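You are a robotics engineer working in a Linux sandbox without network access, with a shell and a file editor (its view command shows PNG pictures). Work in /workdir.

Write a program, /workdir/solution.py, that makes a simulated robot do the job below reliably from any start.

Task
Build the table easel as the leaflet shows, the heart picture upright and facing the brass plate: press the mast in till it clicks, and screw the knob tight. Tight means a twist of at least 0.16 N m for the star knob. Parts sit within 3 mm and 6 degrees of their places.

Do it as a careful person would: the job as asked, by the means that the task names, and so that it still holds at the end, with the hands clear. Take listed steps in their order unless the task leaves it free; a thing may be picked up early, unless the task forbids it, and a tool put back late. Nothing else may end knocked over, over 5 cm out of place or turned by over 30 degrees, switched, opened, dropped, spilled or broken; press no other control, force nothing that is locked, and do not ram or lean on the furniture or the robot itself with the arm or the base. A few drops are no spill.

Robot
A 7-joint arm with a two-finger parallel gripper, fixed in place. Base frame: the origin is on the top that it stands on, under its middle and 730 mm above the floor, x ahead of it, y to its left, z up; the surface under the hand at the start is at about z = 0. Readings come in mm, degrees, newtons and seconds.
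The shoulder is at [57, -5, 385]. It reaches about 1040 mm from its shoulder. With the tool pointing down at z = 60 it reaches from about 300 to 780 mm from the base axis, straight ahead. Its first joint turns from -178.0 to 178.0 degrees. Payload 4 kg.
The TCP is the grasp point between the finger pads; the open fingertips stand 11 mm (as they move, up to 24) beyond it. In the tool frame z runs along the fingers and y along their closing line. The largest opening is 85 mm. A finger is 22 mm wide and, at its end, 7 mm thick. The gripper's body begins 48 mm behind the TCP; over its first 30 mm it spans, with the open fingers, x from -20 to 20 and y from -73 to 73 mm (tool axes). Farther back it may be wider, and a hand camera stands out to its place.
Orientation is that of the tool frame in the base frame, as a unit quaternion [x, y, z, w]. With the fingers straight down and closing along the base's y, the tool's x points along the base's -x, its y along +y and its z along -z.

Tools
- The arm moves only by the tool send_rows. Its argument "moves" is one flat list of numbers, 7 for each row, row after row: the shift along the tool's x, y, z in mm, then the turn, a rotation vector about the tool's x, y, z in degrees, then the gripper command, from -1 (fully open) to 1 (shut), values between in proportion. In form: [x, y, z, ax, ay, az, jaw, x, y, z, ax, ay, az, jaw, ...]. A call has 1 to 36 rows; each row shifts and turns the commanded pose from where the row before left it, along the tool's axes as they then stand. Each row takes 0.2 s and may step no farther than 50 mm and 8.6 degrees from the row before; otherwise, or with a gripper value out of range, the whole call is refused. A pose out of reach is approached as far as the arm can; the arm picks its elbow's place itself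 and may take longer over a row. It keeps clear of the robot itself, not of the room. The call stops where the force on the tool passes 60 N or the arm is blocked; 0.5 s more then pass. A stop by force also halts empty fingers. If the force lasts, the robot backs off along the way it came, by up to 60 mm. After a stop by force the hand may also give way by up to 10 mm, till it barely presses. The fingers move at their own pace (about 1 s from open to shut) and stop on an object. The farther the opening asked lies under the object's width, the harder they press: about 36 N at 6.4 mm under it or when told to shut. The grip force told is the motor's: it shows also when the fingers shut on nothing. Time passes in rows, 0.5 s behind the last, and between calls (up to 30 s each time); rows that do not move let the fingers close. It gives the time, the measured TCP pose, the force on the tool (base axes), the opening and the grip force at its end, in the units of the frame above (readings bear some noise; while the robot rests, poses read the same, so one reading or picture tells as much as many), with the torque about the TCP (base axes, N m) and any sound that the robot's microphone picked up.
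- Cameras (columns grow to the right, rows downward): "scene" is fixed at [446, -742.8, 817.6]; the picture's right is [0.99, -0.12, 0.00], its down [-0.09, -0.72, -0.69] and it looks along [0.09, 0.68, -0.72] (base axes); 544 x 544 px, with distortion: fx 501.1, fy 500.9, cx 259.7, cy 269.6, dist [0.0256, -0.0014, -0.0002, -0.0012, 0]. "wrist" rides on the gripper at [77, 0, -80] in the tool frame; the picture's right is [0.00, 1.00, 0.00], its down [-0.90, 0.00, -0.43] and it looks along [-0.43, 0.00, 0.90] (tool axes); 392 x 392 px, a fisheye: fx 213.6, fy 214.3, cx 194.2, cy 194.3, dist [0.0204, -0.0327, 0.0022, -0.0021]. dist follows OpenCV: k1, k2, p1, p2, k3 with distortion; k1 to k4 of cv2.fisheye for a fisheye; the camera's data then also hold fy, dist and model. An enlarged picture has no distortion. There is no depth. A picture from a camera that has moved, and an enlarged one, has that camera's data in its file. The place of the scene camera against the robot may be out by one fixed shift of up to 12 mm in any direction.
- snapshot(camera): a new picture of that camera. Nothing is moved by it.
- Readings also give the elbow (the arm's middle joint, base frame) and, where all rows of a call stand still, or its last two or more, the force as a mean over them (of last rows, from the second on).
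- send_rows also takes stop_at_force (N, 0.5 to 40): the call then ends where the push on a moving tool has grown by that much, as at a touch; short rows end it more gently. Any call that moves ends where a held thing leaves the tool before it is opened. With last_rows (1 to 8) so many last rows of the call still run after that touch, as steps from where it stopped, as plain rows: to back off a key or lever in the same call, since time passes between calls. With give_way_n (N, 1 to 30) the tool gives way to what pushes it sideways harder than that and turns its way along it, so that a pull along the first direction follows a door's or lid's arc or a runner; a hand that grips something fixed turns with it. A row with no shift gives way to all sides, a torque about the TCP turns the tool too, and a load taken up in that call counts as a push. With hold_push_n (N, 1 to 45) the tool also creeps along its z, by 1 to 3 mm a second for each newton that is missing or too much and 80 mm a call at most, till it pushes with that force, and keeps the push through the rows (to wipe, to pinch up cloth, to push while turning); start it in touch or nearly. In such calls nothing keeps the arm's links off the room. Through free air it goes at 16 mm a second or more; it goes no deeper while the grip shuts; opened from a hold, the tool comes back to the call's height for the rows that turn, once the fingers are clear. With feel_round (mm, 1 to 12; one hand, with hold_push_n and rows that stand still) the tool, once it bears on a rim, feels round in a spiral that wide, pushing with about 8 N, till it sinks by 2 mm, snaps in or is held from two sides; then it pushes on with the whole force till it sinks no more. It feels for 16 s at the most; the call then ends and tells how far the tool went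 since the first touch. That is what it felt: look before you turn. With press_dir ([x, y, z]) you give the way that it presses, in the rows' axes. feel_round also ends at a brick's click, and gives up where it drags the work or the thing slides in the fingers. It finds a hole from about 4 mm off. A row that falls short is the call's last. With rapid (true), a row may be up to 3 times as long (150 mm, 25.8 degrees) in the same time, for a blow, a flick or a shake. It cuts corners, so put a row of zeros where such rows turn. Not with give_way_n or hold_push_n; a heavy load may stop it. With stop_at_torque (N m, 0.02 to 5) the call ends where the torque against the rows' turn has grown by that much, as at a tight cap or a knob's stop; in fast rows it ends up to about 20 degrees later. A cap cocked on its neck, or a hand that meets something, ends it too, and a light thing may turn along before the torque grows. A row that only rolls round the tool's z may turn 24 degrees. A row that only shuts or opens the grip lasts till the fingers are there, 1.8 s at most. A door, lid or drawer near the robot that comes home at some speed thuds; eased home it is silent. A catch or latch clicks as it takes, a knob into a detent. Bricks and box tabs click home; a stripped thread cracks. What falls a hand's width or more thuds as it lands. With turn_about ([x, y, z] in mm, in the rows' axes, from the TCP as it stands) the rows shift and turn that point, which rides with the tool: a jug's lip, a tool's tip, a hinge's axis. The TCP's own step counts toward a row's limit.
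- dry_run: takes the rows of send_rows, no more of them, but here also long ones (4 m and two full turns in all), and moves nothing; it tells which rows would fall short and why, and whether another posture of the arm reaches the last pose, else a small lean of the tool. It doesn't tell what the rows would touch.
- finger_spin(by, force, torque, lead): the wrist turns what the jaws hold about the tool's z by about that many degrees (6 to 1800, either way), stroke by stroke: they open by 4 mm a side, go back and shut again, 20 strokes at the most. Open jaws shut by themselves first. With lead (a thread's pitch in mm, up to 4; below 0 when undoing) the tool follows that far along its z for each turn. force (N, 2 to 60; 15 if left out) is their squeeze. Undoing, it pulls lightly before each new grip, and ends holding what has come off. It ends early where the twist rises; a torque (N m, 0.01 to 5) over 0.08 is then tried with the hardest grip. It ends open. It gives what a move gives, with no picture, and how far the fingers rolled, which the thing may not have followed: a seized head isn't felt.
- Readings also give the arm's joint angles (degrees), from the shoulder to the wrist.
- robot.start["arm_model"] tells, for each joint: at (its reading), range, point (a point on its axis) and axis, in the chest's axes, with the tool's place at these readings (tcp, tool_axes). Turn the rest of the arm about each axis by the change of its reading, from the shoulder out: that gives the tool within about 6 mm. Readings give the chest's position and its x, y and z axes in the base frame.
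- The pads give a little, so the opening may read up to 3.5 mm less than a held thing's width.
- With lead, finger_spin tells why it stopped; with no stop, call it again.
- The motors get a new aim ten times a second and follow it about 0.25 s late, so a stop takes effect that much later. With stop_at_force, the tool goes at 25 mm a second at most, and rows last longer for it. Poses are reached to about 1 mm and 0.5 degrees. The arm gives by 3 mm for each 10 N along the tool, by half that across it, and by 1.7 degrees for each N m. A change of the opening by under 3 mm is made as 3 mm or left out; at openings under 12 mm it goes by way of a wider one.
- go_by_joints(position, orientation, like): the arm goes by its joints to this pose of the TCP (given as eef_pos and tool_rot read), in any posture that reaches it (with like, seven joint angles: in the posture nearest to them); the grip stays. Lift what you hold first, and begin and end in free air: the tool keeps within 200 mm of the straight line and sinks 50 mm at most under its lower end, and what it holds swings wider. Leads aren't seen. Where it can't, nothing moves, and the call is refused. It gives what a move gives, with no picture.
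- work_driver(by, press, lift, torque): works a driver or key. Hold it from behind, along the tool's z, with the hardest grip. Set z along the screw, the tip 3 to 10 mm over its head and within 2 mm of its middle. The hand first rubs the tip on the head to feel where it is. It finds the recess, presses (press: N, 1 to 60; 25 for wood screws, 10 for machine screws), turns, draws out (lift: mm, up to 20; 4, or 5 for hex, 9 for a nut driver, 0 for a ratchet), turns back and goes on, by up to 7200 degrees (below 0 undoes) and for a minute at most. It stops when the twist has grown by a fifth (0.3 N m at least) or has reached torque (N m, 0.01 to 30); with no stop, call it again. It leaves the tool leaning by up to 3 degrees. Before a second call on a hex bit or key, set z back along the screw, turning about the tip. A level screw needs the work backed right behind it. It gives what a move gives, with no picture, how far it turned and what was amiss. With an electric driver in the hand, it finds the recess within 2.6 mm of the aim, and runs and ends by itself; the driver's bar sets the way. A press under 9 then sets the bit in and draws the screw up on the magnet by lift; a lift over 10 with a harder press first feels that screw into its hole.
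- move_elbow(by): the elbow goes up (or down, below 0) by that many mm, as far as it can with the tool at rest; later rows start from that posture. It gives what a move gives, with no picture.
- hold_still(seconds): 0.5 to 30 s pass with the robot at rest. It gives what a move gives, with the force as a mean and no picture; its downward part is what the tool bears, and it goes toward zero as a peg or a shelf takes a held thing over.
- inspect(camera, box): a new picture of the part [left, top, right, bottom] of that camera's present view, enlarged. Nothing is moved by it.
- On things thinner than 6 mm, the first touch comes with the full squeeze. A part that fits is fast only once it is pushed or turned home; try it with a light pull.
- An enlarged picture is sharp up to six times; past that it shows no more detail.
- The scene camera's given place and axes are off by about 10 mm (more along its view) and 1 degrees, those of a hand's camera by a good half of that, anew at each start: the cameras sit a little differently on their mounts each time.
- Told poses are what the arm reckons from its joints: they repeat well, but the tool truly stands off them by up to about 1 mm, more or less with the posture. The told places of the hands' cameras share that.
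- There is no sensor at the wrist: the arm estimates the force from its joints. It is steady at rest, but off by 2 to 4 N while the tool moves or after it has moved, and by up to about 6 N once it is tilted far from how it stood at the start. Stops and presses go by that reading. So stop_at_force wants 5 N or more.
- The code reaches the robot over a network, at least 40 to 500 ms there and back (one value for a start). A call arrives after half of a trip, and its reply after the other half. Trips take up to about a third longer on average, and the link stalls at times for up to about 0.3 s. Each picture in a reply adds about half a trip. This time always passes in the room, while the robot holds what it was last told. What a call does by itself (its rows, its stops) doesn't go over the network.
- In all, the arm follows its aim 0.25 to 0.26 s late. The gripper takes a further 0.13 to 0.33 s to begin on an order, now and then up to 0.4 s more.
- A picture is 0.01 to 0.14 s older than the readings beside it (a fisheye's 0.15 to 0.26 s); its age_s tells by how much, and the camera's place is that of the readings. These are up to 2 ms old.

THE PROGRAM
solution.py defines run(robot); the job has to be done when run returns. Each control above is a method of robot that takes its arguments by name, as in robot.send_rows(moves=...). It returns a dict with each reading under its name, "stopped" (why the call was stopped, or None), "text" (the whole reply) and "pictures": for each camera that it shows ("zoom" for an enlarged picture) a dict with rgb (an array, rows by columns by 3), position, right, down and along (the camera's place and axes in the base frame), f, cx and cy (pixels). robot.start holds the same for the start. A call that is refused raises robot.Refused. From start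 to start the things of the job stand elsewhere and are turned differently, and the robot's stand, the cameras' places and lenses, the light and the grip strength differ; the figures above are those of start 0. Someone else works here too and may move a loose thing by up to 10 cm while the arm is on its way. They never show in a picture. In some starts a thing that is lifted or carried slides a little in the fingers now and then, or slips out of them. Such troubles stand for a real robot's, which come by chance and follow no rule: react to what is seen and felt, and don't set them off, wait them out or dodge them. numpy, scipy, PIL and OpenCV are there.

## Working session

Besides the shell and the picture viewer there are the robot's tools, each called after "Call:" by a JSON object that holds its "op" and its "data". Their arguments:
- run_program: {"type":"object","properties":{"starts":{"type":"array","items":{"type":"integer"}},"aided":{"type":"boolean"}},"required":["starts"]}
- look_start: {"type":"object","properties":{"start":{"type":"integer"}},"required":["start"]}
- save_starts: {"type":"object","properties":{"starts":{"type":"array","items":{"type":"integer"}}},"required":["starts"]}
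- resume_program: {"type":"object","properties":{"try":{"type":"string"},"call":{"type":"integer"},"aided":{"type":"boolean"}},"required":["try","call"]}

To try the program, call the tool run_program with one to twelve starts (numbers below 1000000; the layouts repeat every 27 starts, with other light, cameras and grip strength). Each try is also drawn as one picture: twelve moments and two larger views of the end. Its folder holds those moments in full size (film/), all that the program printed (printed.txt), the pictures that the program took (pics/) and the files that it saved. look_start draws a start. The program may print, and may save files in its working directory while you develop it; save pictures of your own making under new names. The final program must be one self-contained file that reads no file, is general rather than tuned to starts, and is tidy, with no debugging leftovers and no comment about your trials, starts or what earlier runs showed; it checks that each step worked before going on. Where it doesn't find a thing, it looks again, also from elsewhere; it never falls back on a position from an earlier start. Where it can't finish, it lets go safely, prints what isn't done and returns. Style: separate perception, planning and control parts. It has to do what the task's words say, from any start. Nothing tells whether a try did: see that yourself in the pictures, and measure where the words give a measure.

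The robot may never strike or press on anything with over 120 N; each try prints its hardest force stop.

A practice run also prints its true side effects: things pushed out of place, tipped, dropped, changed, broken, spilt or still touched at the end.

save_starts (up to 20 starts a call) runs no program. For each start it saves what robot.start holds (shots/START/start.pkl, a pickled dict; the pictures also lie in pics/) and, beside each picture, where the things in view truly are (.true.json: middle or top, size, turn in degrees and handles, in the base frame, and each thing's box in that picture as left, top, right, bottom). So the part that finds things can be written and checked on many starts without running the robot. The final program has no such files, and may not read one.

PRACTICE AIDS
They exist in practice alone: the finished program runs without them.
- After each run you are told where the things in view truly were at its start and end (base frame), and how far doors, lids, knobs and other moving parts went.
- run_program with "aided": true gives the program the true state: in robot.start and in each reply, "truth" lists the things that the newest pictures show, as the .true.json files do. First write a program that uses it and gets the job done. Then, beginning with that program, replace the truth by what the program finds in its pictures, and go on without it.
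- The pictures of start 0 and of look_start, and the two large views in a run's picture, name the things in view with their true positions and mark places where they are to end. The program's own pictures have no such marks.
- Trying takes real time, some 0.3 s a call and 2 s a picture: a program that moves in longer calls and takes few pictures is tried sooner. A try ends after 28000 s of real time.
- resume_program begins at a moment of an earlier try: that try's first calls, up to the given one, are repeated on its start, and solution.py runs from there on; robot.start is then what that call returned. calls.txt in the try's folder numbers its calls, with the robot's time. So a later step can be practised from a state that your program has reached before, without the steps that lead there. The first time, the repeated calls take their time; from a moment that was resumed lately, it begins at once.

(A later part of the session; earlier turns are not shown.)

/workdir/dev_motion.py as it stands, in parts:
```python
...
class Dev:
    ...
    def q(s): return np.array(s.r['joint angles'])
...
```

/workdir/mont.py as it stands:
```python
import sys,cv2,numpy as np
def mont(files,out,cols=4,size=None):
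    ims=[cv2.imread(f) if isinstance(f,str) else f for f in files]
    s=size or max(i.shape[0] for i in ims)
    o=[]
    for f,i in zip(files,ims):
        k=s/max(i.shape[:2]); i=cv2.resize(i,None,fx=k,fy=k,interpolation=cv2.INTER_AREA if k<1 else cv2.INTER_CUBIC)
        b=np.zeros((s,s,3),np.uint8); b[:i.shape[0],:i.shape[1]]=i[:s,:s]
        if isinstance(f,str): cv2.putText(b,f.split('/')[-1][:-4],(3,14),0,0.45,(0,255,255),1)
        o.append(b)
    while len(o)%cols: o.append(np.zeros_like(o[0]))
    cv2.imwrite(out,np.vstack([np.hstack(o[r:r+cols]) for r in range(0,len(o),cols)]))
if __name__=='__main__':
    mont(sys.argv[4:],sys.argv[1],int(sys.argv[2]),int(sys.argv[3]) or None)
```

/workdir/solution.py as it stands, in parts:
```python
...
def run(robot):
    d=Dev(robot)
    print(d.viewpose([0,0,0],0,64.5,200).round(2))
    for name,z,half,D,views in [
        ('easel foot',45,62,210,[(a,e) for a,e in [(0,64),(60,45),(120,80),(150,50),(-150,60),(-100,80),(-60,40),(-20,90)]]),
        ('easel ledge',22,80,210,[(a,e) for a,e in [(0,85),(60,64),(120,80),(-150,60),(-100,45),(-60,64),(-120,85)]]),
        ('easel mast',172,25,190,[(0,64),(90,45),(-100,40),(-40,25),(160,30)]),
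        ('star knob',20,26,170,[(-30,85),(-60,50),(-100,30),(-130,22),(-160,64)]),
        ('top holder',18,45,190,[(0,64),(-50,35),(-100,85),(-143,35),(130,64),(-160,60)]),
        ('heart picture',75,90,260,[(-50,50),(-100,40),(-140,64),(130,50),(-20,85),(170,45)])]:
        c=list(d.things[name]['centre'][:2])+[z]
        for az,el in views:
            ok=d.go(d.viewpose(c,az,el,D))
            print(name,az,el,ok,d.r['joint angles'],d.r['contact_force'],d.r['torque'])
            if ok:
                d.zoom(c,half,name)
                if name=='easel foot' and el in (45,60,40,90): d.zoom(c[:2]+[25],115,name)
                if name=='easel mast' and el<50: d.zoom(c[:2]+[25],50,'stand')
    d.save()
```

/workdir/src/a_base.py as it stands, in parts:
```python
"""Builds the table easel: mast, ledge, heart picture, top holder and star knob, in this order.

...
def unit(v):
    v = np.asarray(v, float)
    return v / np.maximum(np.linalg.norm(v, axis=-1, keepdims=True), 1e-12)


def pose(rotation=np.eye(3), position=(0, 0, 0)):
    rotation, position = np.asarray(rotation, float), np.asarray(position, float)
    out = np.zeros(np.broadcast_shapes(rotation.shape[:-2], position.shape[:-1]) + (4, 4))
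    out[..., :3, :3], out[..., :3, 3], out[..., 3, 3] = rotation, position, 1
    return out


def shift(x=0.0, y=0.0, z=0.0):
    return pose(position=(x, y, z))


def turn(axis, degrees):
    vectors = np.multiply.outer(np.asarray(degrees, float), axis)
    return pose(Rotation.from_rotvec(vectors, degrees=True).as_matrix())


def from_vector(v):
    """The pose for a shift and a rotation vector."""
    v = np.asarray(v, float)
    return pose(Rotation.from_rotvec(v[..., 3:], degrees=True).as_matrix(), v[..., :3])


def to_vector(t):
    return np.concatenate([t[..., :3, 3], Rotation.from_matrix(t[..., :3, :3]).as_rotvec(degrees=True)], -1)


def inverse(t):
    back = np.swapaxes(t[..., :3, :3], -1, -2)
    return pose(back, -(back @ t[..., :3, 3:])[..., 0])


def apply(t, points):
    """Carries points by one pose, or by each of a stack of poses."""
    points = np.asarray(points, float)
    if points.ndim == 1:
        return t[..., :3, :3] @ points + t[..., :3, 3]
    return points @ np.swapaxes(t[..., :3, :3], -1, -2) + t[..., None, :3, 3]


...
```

View /workdir/v/a.png

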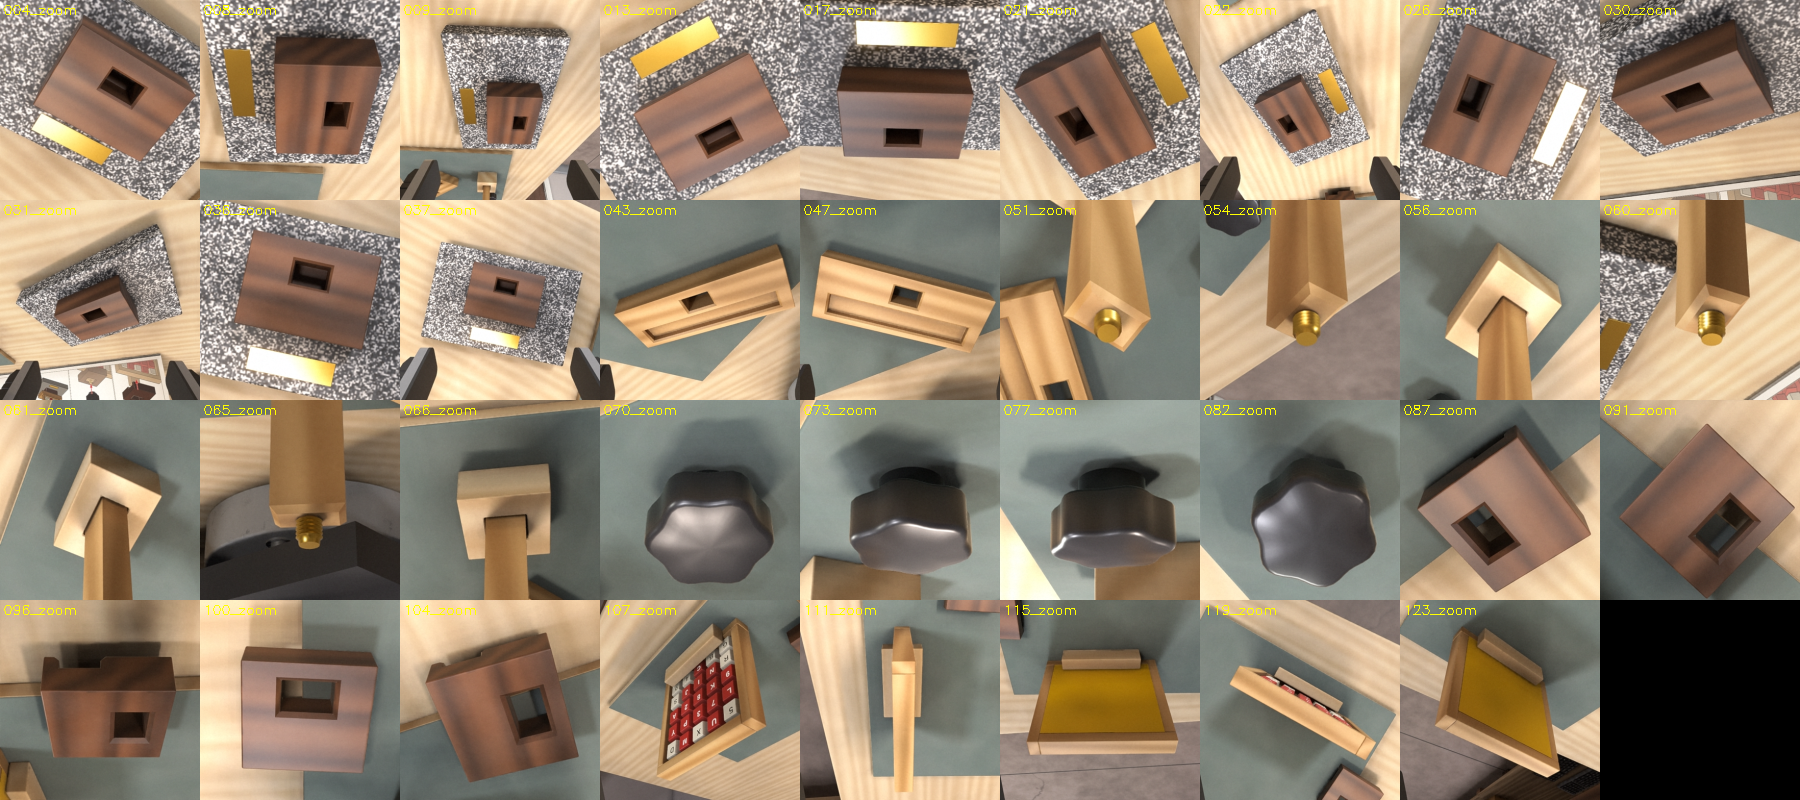

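```bash
cd /workdir; cat > dims.py <<'EOF'
exec(open('src/a_base.py').read())
import pickle,sys
from scipy.optimize import least_squares
from mont import mont
np.set_printoptions(precision=2,suppress=True,linewidth=170)
log,things,mount=pickle.load(open('runs/006_start0/views.pkl','rb'))
def rect(x0,x1,y0,y1,z):
    c=np.array([[x0,y0,z],[x1,y0,z],[x1,y1,z],[x0,y1,z]],float); return list(np.stack([c,np.roll(c,-1,0)],1))
def boxe(x0,x1,y0,y1,z0,z1,top=True,bottom=True):
    a,b=rect(x0,x1,y0,y1,z0),rect(x0,x1,y0,y1,z1)
    return (a if bottom else [])+(b if top else [])+[np.array([p[0],q[0]]) for p,q in zip(a,b)]
def ring(b,h):
    x0,x1,y0,y1,z0,z1=b; a0,a1,b0,b1=h
    return [(x0,a0,y0,y1,z0,z1),(a1,x1,y0,y1,z0,z1),(x0,x1,y0,b0,z0,z1),(x0,x1,b1,y1,z0,z1)]
def hidden(solids,eye,P,shrink=0.35):
    B=np.array(solids,float); lo,hi=B[:,::2]+shrink,B[:,1::2]-shrink
    d=(P-eye)[:,None]; d=np.where(np.abs(d)<1e-9,1e-9,d)
    a,b=(lo-eye)/d,(hi-eye)/d
    n,f=np.minimum(a,b).max(2),np.maximum(a,b).min(2)
    return ((n<f)&(n<1)&(f>0)).any(1)
class V:
    def __init__(s,c):
        s.c=c; s.told=pose(np.c_[c['right'],c['down'],c['along']],c['position'])
        x=cv2.GaussianBlur(c['rgb'].astype('f4'),(0,0),0.7)
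        s.f=np.dstack([x.mean(2),1.5*(x[...,0]-x[...,1]),1.5*(x[...,1]-x[...,2])])
    def px(s,d): return np.stack([s.c['cx']+s.c['f']*d[...,0]/d[...,2],s.c['cy']+s.c['f']*d[...,1]/d[...,2]],-1)
def samples(E,solids,rel,v,step=9):
    L=np.linalg.norm(np.diff(v.px(apply(rel,E.reshape(-1,3))).reshape(-1,2,2),axis=1)[:,0],axis=1)
    n=np.clip(np.round(L/step),0,150).astype(int)
    i=np.repeat(np.arange(len(E)),n); t=np.concatenate([(np.arange(k)+.5)/k for k in n if k])
    P=E[i,0]+(E[i,1]-E[i,0])*t[:,None]; u=v.px(apply(rel,P))
    tg=unit(v.px(apply(rel,P+0.1*unit(E[i,1]-E[i,0])))-u)
    ok=(u>6).all(1)&(u<385).all(1)&~hidden(solids,inverse(rel)[:3,3],P)
    return i[ok],t[ok],u[ok],tg[ok]
def measure(v,u,tg,sig):
    nr=tg@[[0,1],[-1,0]]; off=np.arange(-np.ceil(2.5*sig)-1,np.ceil(2.5*sig)+1.1,.5)
    g=u[:,None,None]+off[None,:,None,None]*nr[:,None,None]+np.arange(-4,5,1.)[None,None,:,None]*tg[:,None,None]
    g=g.reshape(len(u),-1,2).astype('f4')
    p=cv2.remap(v.f,g[...,0],g[...,1],cv2.INTER_LINEAR,borderMode=cv2.BORDER_REPLICATE).reshape(len(u),len(off),9,3).mean(2)
    s=np.linalg.norm(np.gradient(p,axis=1),axis=2)*2/(p[...,0].mean(1,keepdims=True)+30)
    pk=(s[:,1:-1]>=s[:,:-2])&(s[:,1:-1]>s[:,2:])
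    k=np.argmax(pk*np.sqrt(s[:,1:-1])*np.exp(-.5*(off[1:-1]/sig)**2),1)+1; r=np.arange(len(u))
    a,b,c=s[r,k-1],s[r,k],s[r,k+1]
    d=off[k]+.5*np.clip(.5*(a-c)/np.minimum(a-2*b+c,-1e-9),-.5,.5)
    return u+nr*d[:,None],nr,np.clip(b/0.03,0,1)*pk[r,k-1]
def adjust(tags,model,dims,fixed,T0,D0,freeD,sigs=(12,8,5,3,2,1.5,1.2),out='v/a.png',per=0.5,cols=4):
    vs=[V(l[1]) for l in log if l[0] in tags]
    names=[k for k in dims if k not in fixed]
    x=np.r_[np.zeros(12+6*len(vs)),[dims[k] for k in names]]; x0=x.copy()
    def un(x):
        d=dict(dims); d.update(zip(names,x[12+6*len(vs):])); E,S=model(type('D',(),d))
        T=T0@from_vector(x[:6]); D=D0@from_vector(x[6:12])
        return np.array(E),S,[inverse(v.told@D@from_vector(x[12+6*j:18+6*j]))@T for j,v in enumerate(vs)],T,D,d
    for n,sig in enumerate(sigs):
        E,S,rels,*_=un(x); M=[]
        for v,rel in zip(vs,rels):
            i,t,u,tg=samples(E,S,rel,v); M.append((i,t)+measure(v,u,tg,sig))
        pr=np.r_[[10,10,10,3,3,3],np.array([5,5,5,1,1,1])*(1 if freeD else 1e-3),np.tile(np.array([1,1,1,.1,.1,.1])*per,len(vs)),np.full(len(names),3 if sig<6 else .1)]
        def res(x):
            E,S,rels,*_=un(x); o=[]
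            for v,rel,(i,t,m,nr,w) in zip(vs,rels,M):
                e=((v.px(apply(rel,E[i,0]+(E[i,1]-E[i,0])*t[:,None]))-m)*nr).sum(1); c=sig*.6
                o.append(w*np.sign(e)*c*np.sqrt(np.log1p((e/c)**2)))
            return np.r_[np.concatenate(o),(x-x0)/pr]
        r=least_squares(res,x,max_nfev=6); x=r.x
    E,S,rels,T,D,d=un(x)
    print('rms',np.sqrt(np.mean(r.fun**2)).round(2),'T',T[:3,3],Rotation.from_matrix(T[:3,:3]).as_euler('ZYX',degrees=True),'D',to_vector(D)); print({k:round(float(v),2) for k,v in d.items()})
    print('per view',x[12:12+6*len(vs)].reshape(-1,6).std(0))
    ims=[]
    for v,rel in zip(vs,rels):
        im=cv2.resize((255*(v.c['rgb'][:,:,::-1]/255.)**.75).astype('u1'),None,fx=1.5,fy=1.5,interpolation=cv2.INTER_CUBIC)
        for p in samples(E,S,rel,v,5)[2]: cv2.circle(im,tuple(np.round(((p+.5)*1.5-.5)*16).astype(int)),10,(0,255,0),-1,cv2.LINE_AA,4)
        ims.append(im)
    mont(ims[:6],out,3)
    return T,D,d
def truth(n): t=things[n]; return shift(*t['centre'][:2],t['foot_top_z'][0])@turn(Z,t['yaw'])
def foot(d):
    slab=(-d.sx,d.sx,-d.sy,d.sy,0,d.sz); blk=(-d.bx,d.bx,d.by0,d.by1,d.sz,d.bz)
    E=boxe(*slab)+boxe(*blk)+rect(-d.px,d.px,d.py0,d.py1,d.sz+.6)+rect(-d.hx,d.hx,d.hy-d.hw,d.hy+d.hw,d.bz)+rect(-d.ix,d.ix,d.hy-d.iw,d.hy+d.iw,d.bz-d.ch)
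    return E,[slab]+ring(blk,(-d.hx+.5,d.hx-.5,d.hy-d.hw+.5,d.hy+d.hw-.5))
if __name__=='__main__':
    T,D,d=adjust(['easel foot'],foot,dict(sx=90,sy=60,sz=24,bx=42,by0=-22,by1=38,bz=52,px=30,py0=-48,py1=-32,hx=13.5,hw=9.5,hy=20,ix=11.3,iw=7.3,ch=2.5),['bz','sx','sy'],truth('easel foot'),np.eye(4),True,sigs=(14,14,10,8,5,5,4,3,2,1.5,1.2))
    pickle.dump(D,open('D.pkl','wb'))
EOF
time python3 dims.py
```

```text
rms 0.74 T [472.68 -79.71  -2.6 ] [-121.93   -0.23   -0.23] D [-2.41 -3.68  2.68  0.44  0.4  -0.08]
{'sx': 90.0, 'sy': 60.0, 'sz': 23.98, 'bx': 42.46, 'by0': -25.24, 'by1': 39.63, 'bz': 52.0, 'px': 30.5, 'py0': -50.41, 'py1': -34.3, 'hx': 12.09, 'hw': 8.77, 'hy': 19.77, 'ix': 11.37, 'iw': 7.23, 'ch': 1.51}
per view [1.34 1.72 2.17 0.07 0.06 0.01]
real	0m9.508s
user	0m14.993s
sys	0m0.403s
```

View /workdir/v/a.png

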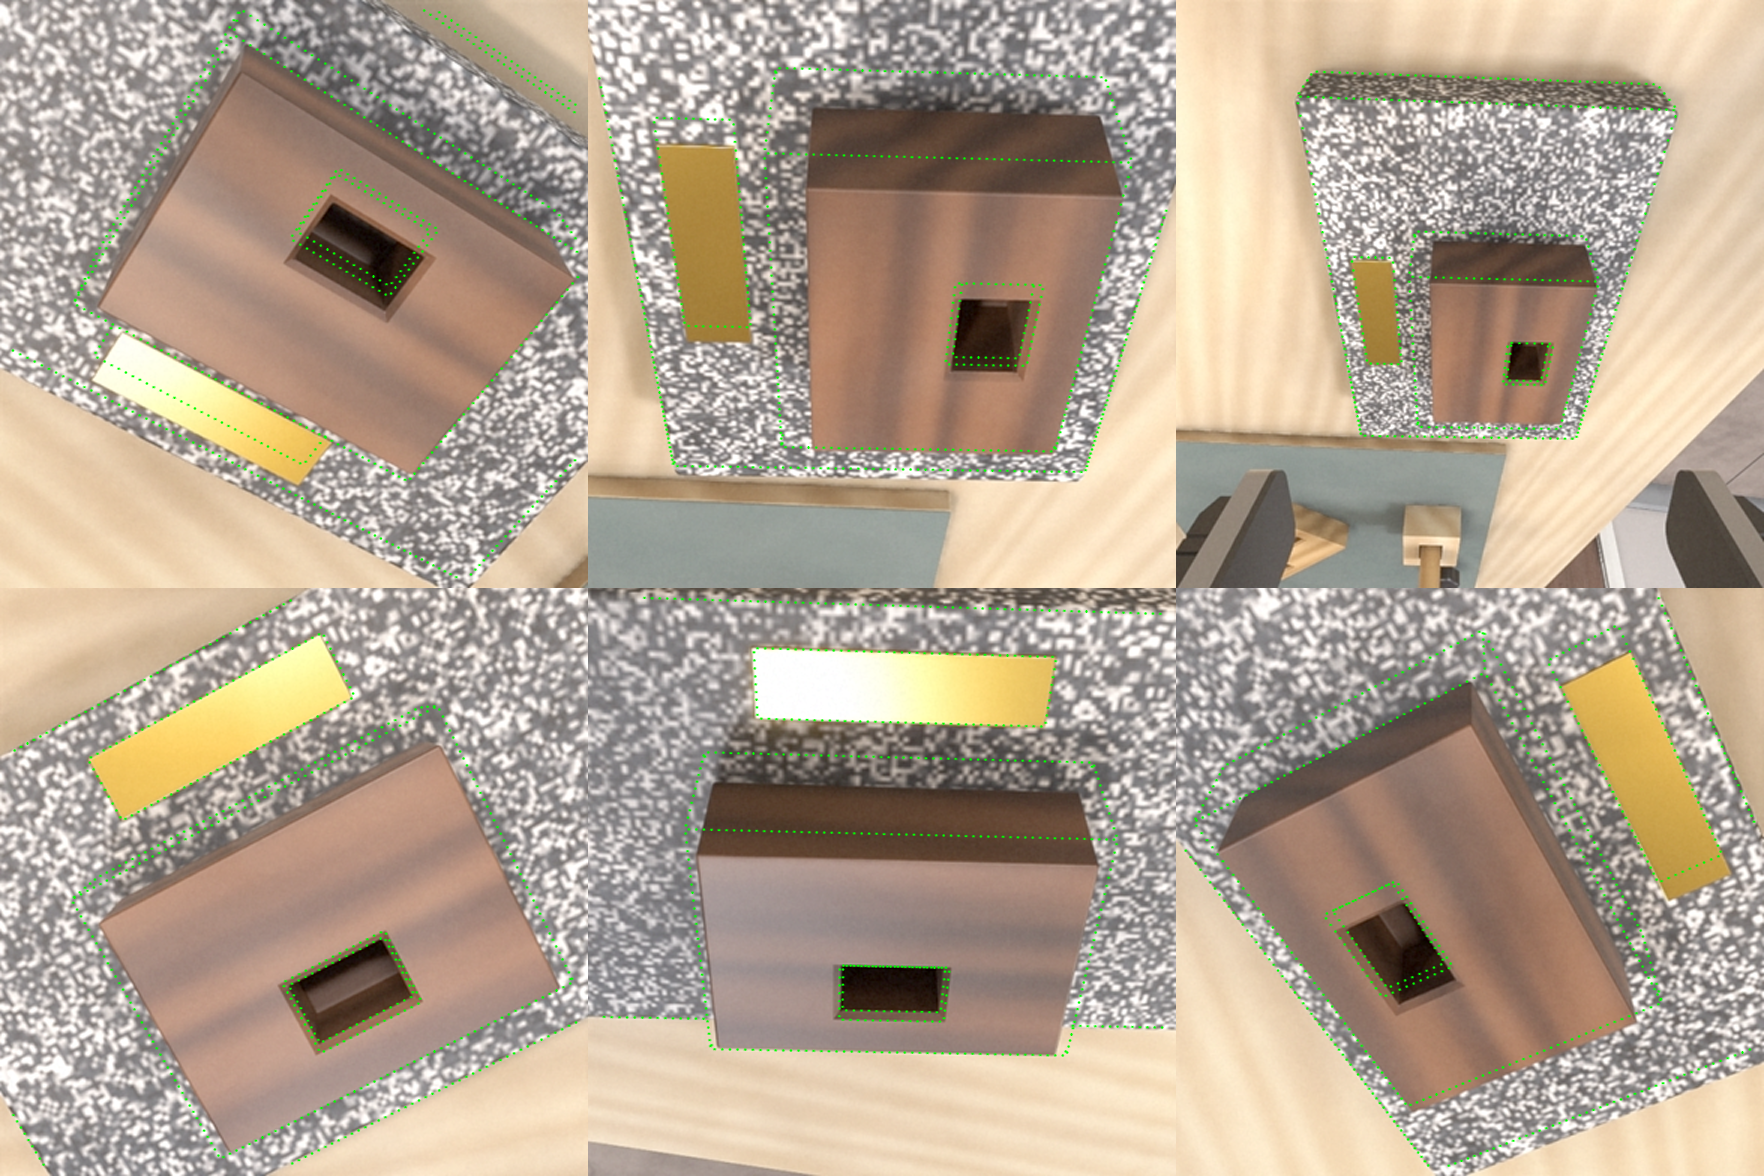

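```bash
cd /workdir; cat > cal.py <<'EOF'
from dims import *
vs=[V(l[1]) for l in log if l[0]=='easel foot']
T=truth('easel foot'); res=0.4
gx,gy=np.meshgrid(np.arange(-100,100,res),np.arange(-70,70,res))
G=apply(T,np.stack([gx,gy,gx*0+24],-1).reshape(-1,3))
sift=cv2.SIFT_create(1500); F=[]
for v in vs:
    u=v.px(apply(inverse(v.told),G)).reshape(*gx.shape,2).astype('f4')
    im=cv2.remap(cv2.cvtColor(v.c['rgb'],cv2.COLOR_RGB2GRAY),u[...,0],u[...,1],cv2.INTER_CUBIC)
    m=(((u>8)&(u<383)).all(2)).astype('u1')
    k,d=sift.detectAndCompute(im,m); p=np.array([x.pt for x in k])
    P=apply(T,np.c_[p*res+[-100,-70],np.full(len(p),24)])
    F.append((P,unit(apply(inverse(v.told),P)),d))
M=[]
for a,b in itertools.combinations(range(len(vs)),2):
    if np.linalg.norm(vs[a].told-vs[b].told)<1: continue
    mm=cv2.BFMatcher().knnMatch(F[a][2],F[b][2],k=2)
    i=np.array([(m.queryIdx,m.trainIdx) for m,n in mm if m.distance<.7*n.distance]).reshape(-1,2)
    i=i[np.linalg.norm(F[a][0][i[:,0]]-F[b][0][i[:,1]],axis=1)<20][:60]
    if len(i)>10: M.append((a,b,F[a][1][i[:,0]],F[b][1][i[:,1]]))
print(len(M),sum(len(m[2]) for m in M))
def hit(C,r,z):
    d=r@C[:3,:3].T; return C[:3,3]+d*((z-C[2,3])/d[:,2])[:,None]
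def f(x,per):
    C=[v.told@from_vector(x[:6])@from_vector(x[7+6*j:13+6*j]) for j,v in enumerate(vs)]
    e=np.concatenate([(hit(C[a],ra,x[6])-hit(C[b],rb,x[6]))[:,:2].ravel() for a,b,ra,rb in M])
    return np.r_[np.sign(e)*np.sqrt(np.log1p((e/.3)**2))*.3,x[7:]/np.tile(np.array([1,1,1,.1,.1,.1])*per,len(vs))]
x=np.zeros(7+6*len(vs)); x[6]=24
for per in (1e-3,.5):
    r=least_squares(f,x,args=(per,)); x=r.x
    print(x[:7],np.median(np.abs(r.fun)))
print(x[7:].reshape(-1,6))
pickle.dump(from_vector(x[:6]),open('D.pkl','wb'))
D=from_vector(x[:6])
def ortho(v,T,z,x0,x1,y0,y1,res,D=D,plane='xy'):
    gx,gy=np.meshgrid(np.arange(x0,x1,res),np.arange(y1,y0,-res))
    P={'xy':[gx,gy,gx*0+z],'xz':[gx,gx*0+z,gy],'yz':[gx*0+z,gx,gy]}[plane]
    u=v.px(apply(inverse(v.told@D)@T,np.stack(P,-1).reshape(-1,3))).reshape(*gx.shape,2).astype('f4')
    im=cv2.remap(v.c['rgb'][:,:,::-1],u[...,0],u[...,1],cv2.INTER_CUBIC); im=(255*(im/255.)**.75).astype('u1')
    for k in range(-200,200,10):
        cv2.line(im,(int((k-x0)/res),0),(int((k-x0)/res),8),(255,0,0)); cv2.putText(im,str(k),(int((k-x0)/res)-8,20),0,.35,(255,0,0))
        cv2.line(im,(0,int((y1-k)/res)),(8,int((y1-k)/res)),(255,0,0)); cv2.putText(im,str(k),(10,int((y1-k)/res)+4),0,.35,(255,0,0))
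        for j in range(-200,200,10): cv2.circle(im,(int((k-x0)/res),int((y1-j)/res)),1,(0,255,0),-1)
    return im
g=lambda n:[V(l[1]) for l in log if l[0]==n]
mont([ortho(vs[10],T,52,-50,50,-50,50,.2),ortho(g('easel ledge')[1],truth('easel ledge'),18,-20,80,-50,50,.2),ortho(g('top holder')[1],truth('top holder'),18,-35,35,-35,35,.14),
 ortho(g('top holder')[2],truth('top holder'),-28,-35,35,-20,50,.14,plane='yz'),ortho(g('star knob')[2],truth('star knob')@turn(Z,-41),0,-25,25,-15,35,.1,plane='xz'),ortho(g('easel mast')[3],truth('easel mast'),0,-25,25,140,190,.1,plane='xz')],'v/a.png',3)
EOF
time python3 cal.py
```

```text
56 3360
[-2.69 -4.81 20.64  0.08  0.31  0.11 29.94] 0.1224516167188682
[  0.42  -0.92 207.87  14.51 -45.54  54.54  46.56] 0.003947384677239634
[[-0.05  0.1   0.46 -0.    0.    0.  ]
 [ 0.08  0.08  0.19 -0.    0.   -0.  ]
 [ 0.08  0.07  0.19 -0.    0.   -0.  ]
 [ 0.39 -0.35 -0.45 -0.   -0.   -0.  ]
 [ 0.09  0.15 -0.46  0.   -0.    0.  ]
 [-0.25  0.18  0.05 -0.   -0.    0.  ]
 [-0.25  0.18  0.05 -0.   -0.   -0.  ]
 [-0.05 -0.25 -0.31  0.   -0.    0.  ]
 [ 0.07 -0.24  0.1   0.    0.   -0.  ]
 [ 0.06 -0.25  0.1   0.    0.   -0.  ]
 [-0.09  0.16  0.06 -0.    0.    0.  ]
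 [-0.07  0.16  0.04 -0.    0.    0.  ]]
real	1m19.065s
user	2m33.046s
sys	0m0.507s
```

View /workdir/v/a.png

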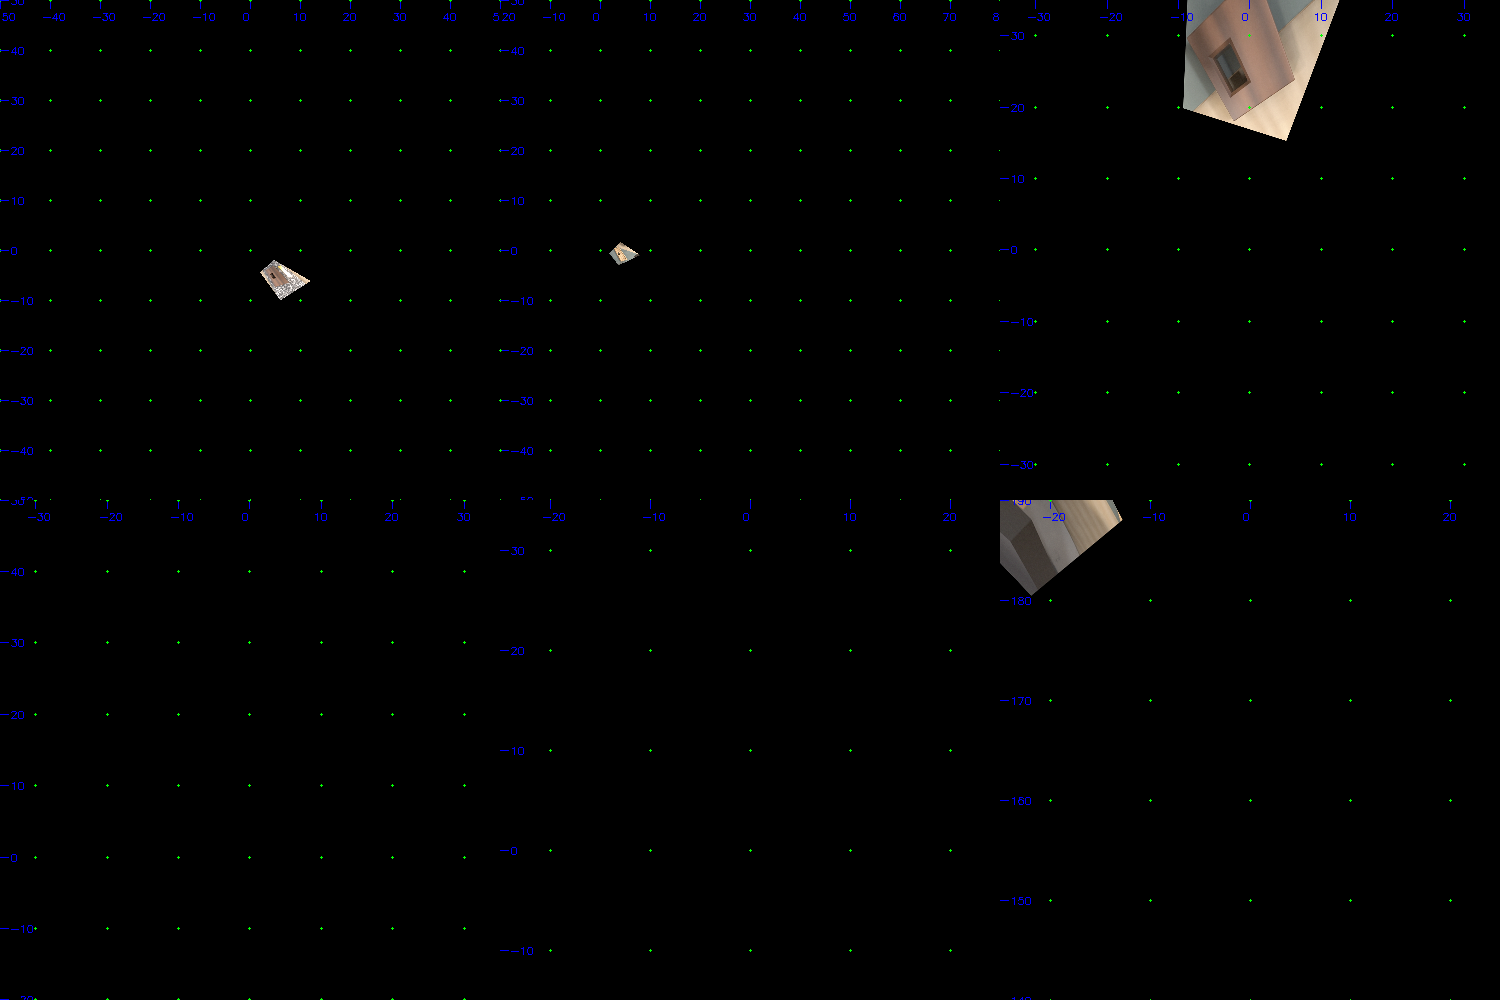

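```bash
cd /workdir; export OMP_NUM_THREADS=1 OPENBLAS_NUM_THREADS=1; python3 - <<'EOF'
s=open('cal.py').read()
s=s.replace("(hit(C[a],ra,x[6])-hit(C[b],rb,x[6]))[:,:2].ravel()","(hit(C[a],ra,x[6])-hit(C[b],rb,x[6]))[:,:2].ravel()*200/(C[a][2,3]+C[b][2,3]-2*x[6])*2")
s=s.replace("return np.r_[np.sign(e)","return np.r_[(x[6]-24)*30,np.sign(e)")
s=s.replace("[:60]","[::4][:25]").replace("args=(per,))","args=(per,),max_nfev=12)")
open('cal.py','w').write(s)
EOF
time python3 cal.py
```

```text
56 1400
[ -3.72  -6.34 -45.34   0.05   0.29   0.13  24.  ] 0.11197357502236328
[ -3.71  -6.37 -43.42   0.06   0.3    0.    24.  ] 0.03354209814563069
[[ 0.28  0.01 -0.05  0.    0.02  0.  ]
 [-0.06 -0.07  0.07  0.01 -0.    0.02]
 [ 0.03  0.04 -0.09 -0.01  0.    0.02]
 [ 0.1   0.08 -0.1  -0.01  0.    0.  ]
 [ 0.17  0.07 -0.18 -0.01  0.    0.  ]
 [-0.13 -0.05 -0.23 -0.01 -0.01 -0.02]
 [-0.06 -0.02 -0.23 -0.    0.   -0.02]
 [-0.22  0.01 -0.09 -0.   -0.01  0.  ]
 [-0.04 -0.09  0.26  0.02 -0.   -0.01]
 [ 0.05 -0.04  0.29  0.01 -0.   -0.01]
 [-0.11 -0.04  0.25  0.   -0.    0.  ]
 [-0.01  0.11  0.1  -0.01 -0.    0.  ]]
real	0m3.258s
user	0m4.088s
sys	0m0.163s
```

View /workdir/v/a.png

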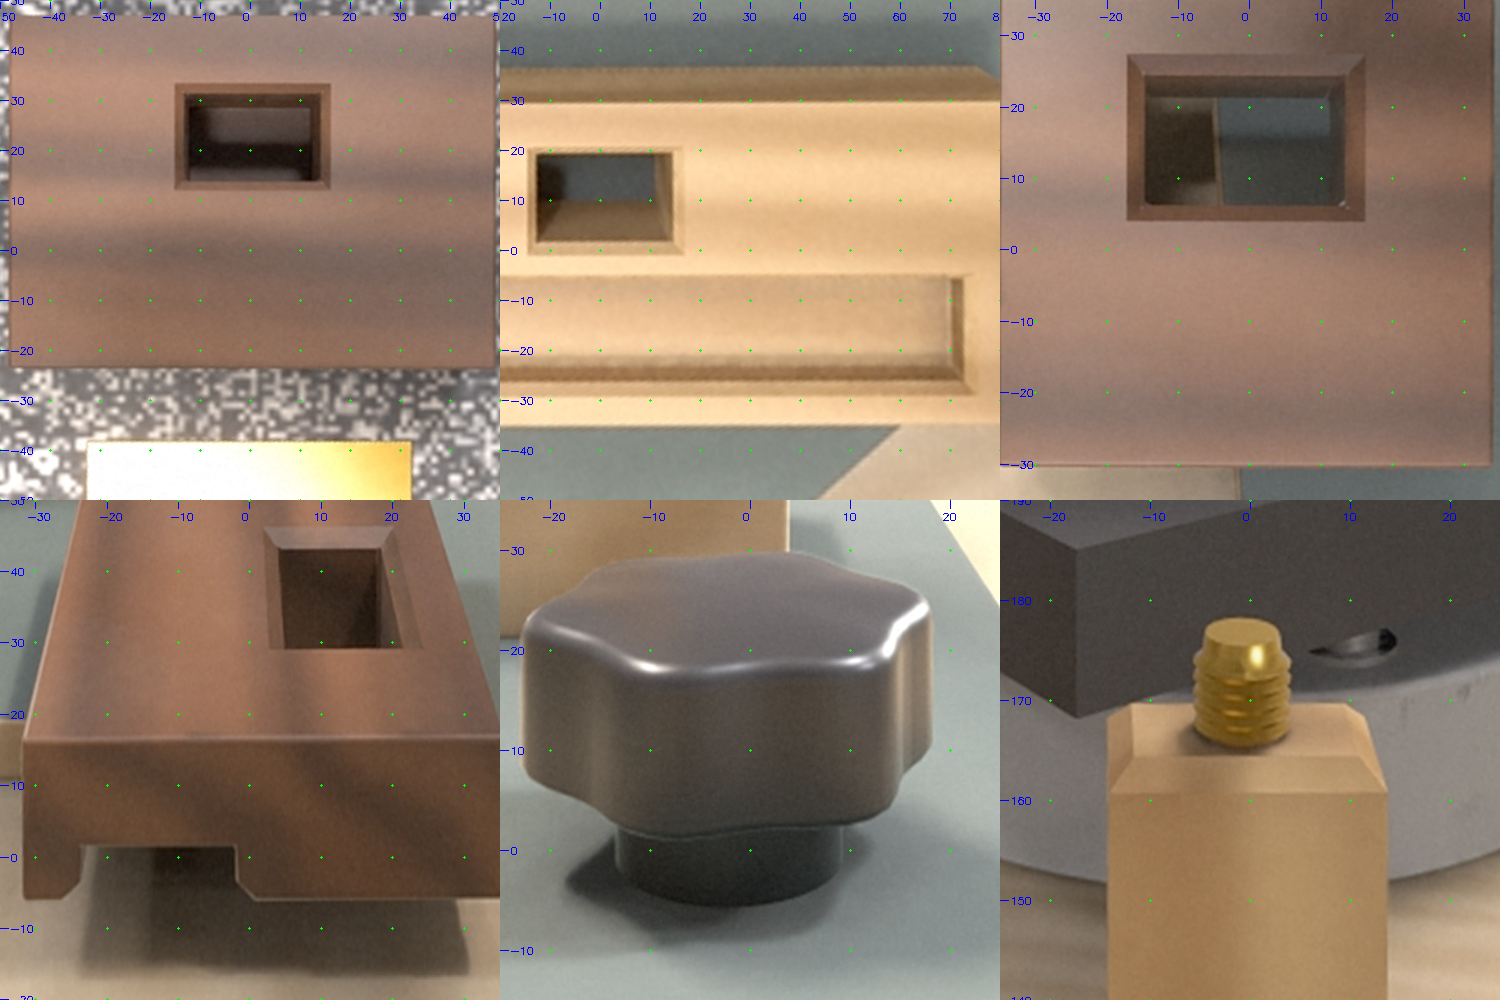

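```bash
cd /workdir; export OMP_NUM_THREADS=1 OPENBLAS_NUM_THREADS=1; sed -i 's/(x\[6\]-24)\*30/(x[6]-28)*30/; s/x\[6\]=24/x[6]=28/; s/gx\*0+24/gx*0+28/; s/np.full(len(p),24)/np.full(len(p),28)/' cal.py; python3 cal.py | head -3; cat > dims2.py <<'EOF'
from dims import *
D=pickle.load(open('D.pkl','rb'))
T,D,d=adjust(['easel foot'],foot,dict(sx=90,sy=60,sz=28,bx=40,by0=-18,by1=38,bz=52,px=28,py0=-46,py1=-32,hx=13,hw=9,hy=20,ix=11.2,iw=7.2,ch=2.5),['bz','sx','sy'],truth('easel foot'),D,True,sigs=(8,6,5,4,3,2,1.5,1.2,1.2))
pickle.dump(D,open('D2.pkl','wb'))
EOF
cp v/a.png v/b.png; python3 dims2.py; python3 -c "
import cv2; a=cv2.imread('v/a.png'); cv2.imwrite('v/a.png',a[:588])"
```

```text
62 1550
[-3.11 -5.21 -1.64  0.09  0.32  0.08 28.  ] 0.13821702965941193
[-3.   -5.3   1.1   0.08  0.31 -0.02 28.  ] 0.036493620989739455
rms 0.4 T [470.25 -78.19   2.31] [-121.99   -0.06   -0.12] D [-3.2  -6.06 -3.38 -0.17  0.34 -0.08]
{'sx': 90.0, 'sy': 60.0, 'sz': 25.99, 'bx': 40.3, 'by0': -18.04, 'by1': 40.35, 'bz': 52.0, 'px': 30.15, 'py0': -50.45, 'py1': -34.51, 'hx': 12.91, 'hw': 8.87, 'hy': 20.22, 'ix': 11.37, 'iw': 7.31, 'ch': 1.4}
per view [0.1  0.11 0.31 0.01 0.01 0.01]
```

View /workdir/v/a.png

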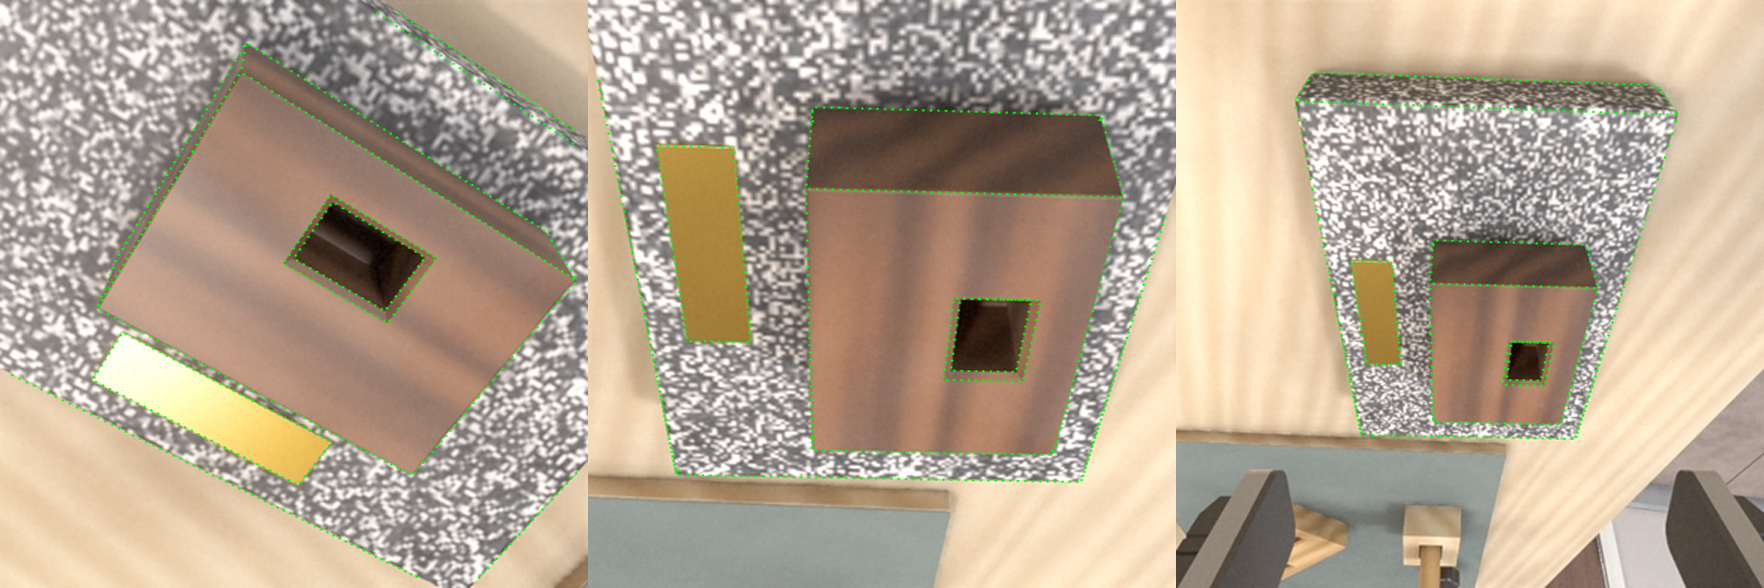

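```bash
cd /workdir; export OMP_NUM_THREADS=1 OPENBLAS_NUM_THREADS=1; cat > dims2.py <<'EOF'
from dims import *
import dims
D=pickle.load(open('D2.pkl','rb'))
T,D,d=adjust(['easel foot'],foot,dict(sx=89.7,sy=59.7,sz=28,bx=40,by0=-18,by1=40,bz=52,px=30,py0=-50,py1=-34,hx=12.8,hw=8.8,hy=20,ix=11.3,iw=7.3,ch=1.5),['bz','bx','by0','by1','px','py0','py1'],shift(470.3,-78.2,.3)@turn(Z,-122),D,True,sigs=(5,4,3,2,1.5,1.2,1.2))
pickle.dump(D,open('D3.pkl','wb'))
ims=[]
def keep(idx):
    a=cv2.imread('v/a.png')
    for i in idx: ims.append(a[i//3*588:i//3*588+588,i%3*588:i%3*588+588])
def ledge(d):
    b=(-d.x,d.x,-d.y,d.y,0,d.z)
    E=boxe(*b)+rect(-d.hx,d.hx,d.hy-d.hw,d.hy+d.hw,d.z)+rect(-d.ix,d.ix,d.hy-d.iw,d.hy+d.iw,d.z-1.5)+rect(-d.gx,d.gx,d.gy-d.gw,d.gy+d.gw,d.z)+rect(-d.jx,d.jx,d.gy-d.jw,d.gy+d.jw,d.z-d.jc)+rect(-d.jx,d.jx,d.gy-d.jw,d.gy+d.jw,d.gz)
    return E,ring((-d.x,d.x,0,d.y,0,d.z),(-d.ix-.7,d.ix+.7,d.hy-d.iw-.7,d.hy+d.iw+.7))+ring((-d.x,d.x,-d.y,1,0,d.z),(-d.jx-.7,d.jx+.7,d.gy-d.jw-.7,d.gy+d.jw+.7))+[(-d.x,d.x,-d.y,1,0,d.gz)]
adjust(['easel ledge'],ledge,dict(x=70,y=26.5,z=18,hx=13,hw=9,hy=11,ix=11.5,iw=7.5,gx=61,gy=-11.5,gw=10,jx=59.5,jw=8.5,jc=1.5,gz=12),['x','z'],truth('easel ledge'),D,False,sigs=(7,7,5,4,3,2,1.5,1.2,1.2)); keep([0,1])
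def holder(d):
    pr=[(-d.y,d.z),(d.y,d.z),(d.y,0),(d.c1+d.cc,0),(d.c1,d.cc),(d.c1,d.cz),(d.c0,d.cz),(d.c0,d.cc),(d.c0-d.cc,0),(-d.y,0)]
    a=np.array([(-d.x,y,z) for y,z in pr]); b=a*[-1,1,1]
    E=list(np.stack([a,np.roll(a,1,0)],1))+list(np.stack([b,np.roll(b,1,0)],1))+list(np.stack([a,b],1))+rect(-d.hx,d.hx,d.hy-d.hw,d.hy+d.hw,d.z)+rect(-d.ix,d.ix,d.hy-d.iw,d.hy+d.iw,d.z-d.ch)
    return E,ring((-d.x,d.x,d.c1,d.y,0,d.z),(-d.ix-.7,d.ix+.7,d.hy-d.iw-.7,d.hy+d.iw+.7))+[(-d.x,d.x,-d.y,2,d.cz,d.z),(-d.x,d.x,-d.y,d.c0,0,d.z)]
adjust(['top holder'],holder,dict(x=28,y=26.5,z=18,hx=13.3,hw=9.3,hy=11,ix=11.5,iw=7.5,ch=1.5,c0=-20,c1=-3,cz=6,cc=1.5),['x'],truth('top holder'),D,False,sigs=(12,10,7,5,4,3,2,1.5,1.2,1.2)); keep([1,2])
def mast(d):
    b=(-d.x,d.x,-d.y,d.y,0,d.z-d.cz)
    c=np.array([[d.r*np.cos(a),d.r*np.sin(a),172] for a in np.arange(0,6.28,6.2832/8)])
    E=boxe(*b)+rect(-d.x+d.c,d.x-d.c,-d.y+d.c,d.y-d.c,d.z)+list(np.stack([c,np.roll(c,1,0)],1))+boxe(-d.sx,d.sx,-d.sy,d.sy,0,d.sz)
    return E,[b,(-d.sx,d.sx,-d.sy,d.sy,0,d.sz),(-3.5,3.5,-3.5,3.5,0,172),(-d.x+d.c,d.x-d.c,-d.y+d.c,d.y-d.c,0,d.z)]
adjust(['easel mast','stand'],mast,dict(x=11,y=7,z=162,cz=2.5,c=2,r=3.1,sx=24,sy=20,sz=24),[],truth('easel mast'),D,False,sigs=(14,12,10,7,5,4,3,2,1.5,1.2,1.2)); keep([2,3,5])
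def pic(d):
    b=(-d.x,d.x,-d.y,d.y,0,d.z)
    win=[np.array(e)[:,[0,2,1]] for y in (-d.y,d.y) for e in rect(-d.x+d.w,d.x-d.w,d.w,d.z-d.w,y)]
    r1=(-d.rx,d.rx,d.r0,d.r1,0,d.rz); r2=(-d.rx,d.rx,-d.r1,-d.r0,0,d.rz)
    return boxe(*b)+win+boxe(*r1)+boxe(*r2),[b,r1,r2]
adjust(['heart picture'],pic,dict(x=58.5,y=8,z=117,w=9,rx=40,r0=8.5,r1=18.5,rz=20),['x'],truth('heart picture'),D,False,sigs=(7,7,5,4,3,2,1.5,1.2,1.2)); keep([0,2,3])
mont(ims,'v/a.png',4,470)
EOF
python3 dims2.py
```

```text
rms 0.42 T [470.17 -78.17   2.37] [-122.02   -0.07   -0.21] D [-3.14 -6.12 -1.76 -0.21  0.34 -0.05]
{'sx': 89.39, 'sy': 59.46, 'sz': 26.22, 'bx': 40.0, 'by0': -18.0, 'by1': 40.0, 'bz': 52.0, 'px': 30.0, 'py0': -50.0, 'py1': -34.0, 'hx': 12.81, 'hw': 8.8, 'hy': 20.02, 'ix': 11.28, 'iw': 7.25, 'ch': 1.38}
per view [0.12 0.14 0.33 0.01 0.01 0.01]
rms 0.35 T [ 198.75 -221.84   11.3 ] [-165.78    0.11   -0.64] D [-3.14 -6.12 -1.76 -0.21  0.34 -0.05]
{'x': 70.0, 'y': 26.39, 'z': 18.0, 'hx': 11.3, 'hw': 8.4, 'hy': 10.24, 'ix': 11.35, 'iw': 7.33, 'gx': 58.95, 'gy': -10.43, 'gw': 8.62, 'jx': 59.08, 'jw': 8.5, 'jc': 0.17, 'gz': 11.49}
per view [0.16 0.04 0.15 0.   0.   0.01]
rms 0.33 T [622.22  92.65  11.2 ] [36.91 -0.11  0.14] D [-3.14 -6.12 -1.76 -0.21  0.34 -0.05]
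{'x': 28.0, 'y': 26.54, 'z': 17.74, 'hx': 13.47, 'hw': 9.45, 'hy': 10.54, 'ix': 11.41, 'iw': 7.39, 'ch': 1.86, 'c0': -20.11, 'c1': -3.15, 'cz': 5.94, 'cc': 2.17}
per view [0.12 0.22 0.15 0.03 0.01 0.01]
rms 0.3 T [ 330.47 -257.1    10.78] [55.43  0.02  0.15] D [-3.14 -6.12 -1.76 -0.21  0.34 -0.05]
{'x': 11.09, 'y': 7.05, 'z': 161.96, 'cz': 0.01, 'c': -0.02, 'r': 3.2, 'sx': 25.04, 'sy': 20.0, 'sz': 23.3}
per view [0.08 0.26 0.23 0.02 0.02 0.01]
rms 0.35 T [746.69 106.35  11.95] [40.46 -0.05  0.14] D [-3.14 -6.12 -1.76 -0.21  0.34 -0.05]
{'x': 58.5, 'y': 7.92, 'z': 116.11, 'w': 8.89, 'rx': 39.93, 'r0': 8.87, 'r1': 20.96, 'rz': 18.54}
per view [0.08 0.21 0.22 0.02 0.01 0.02]
```

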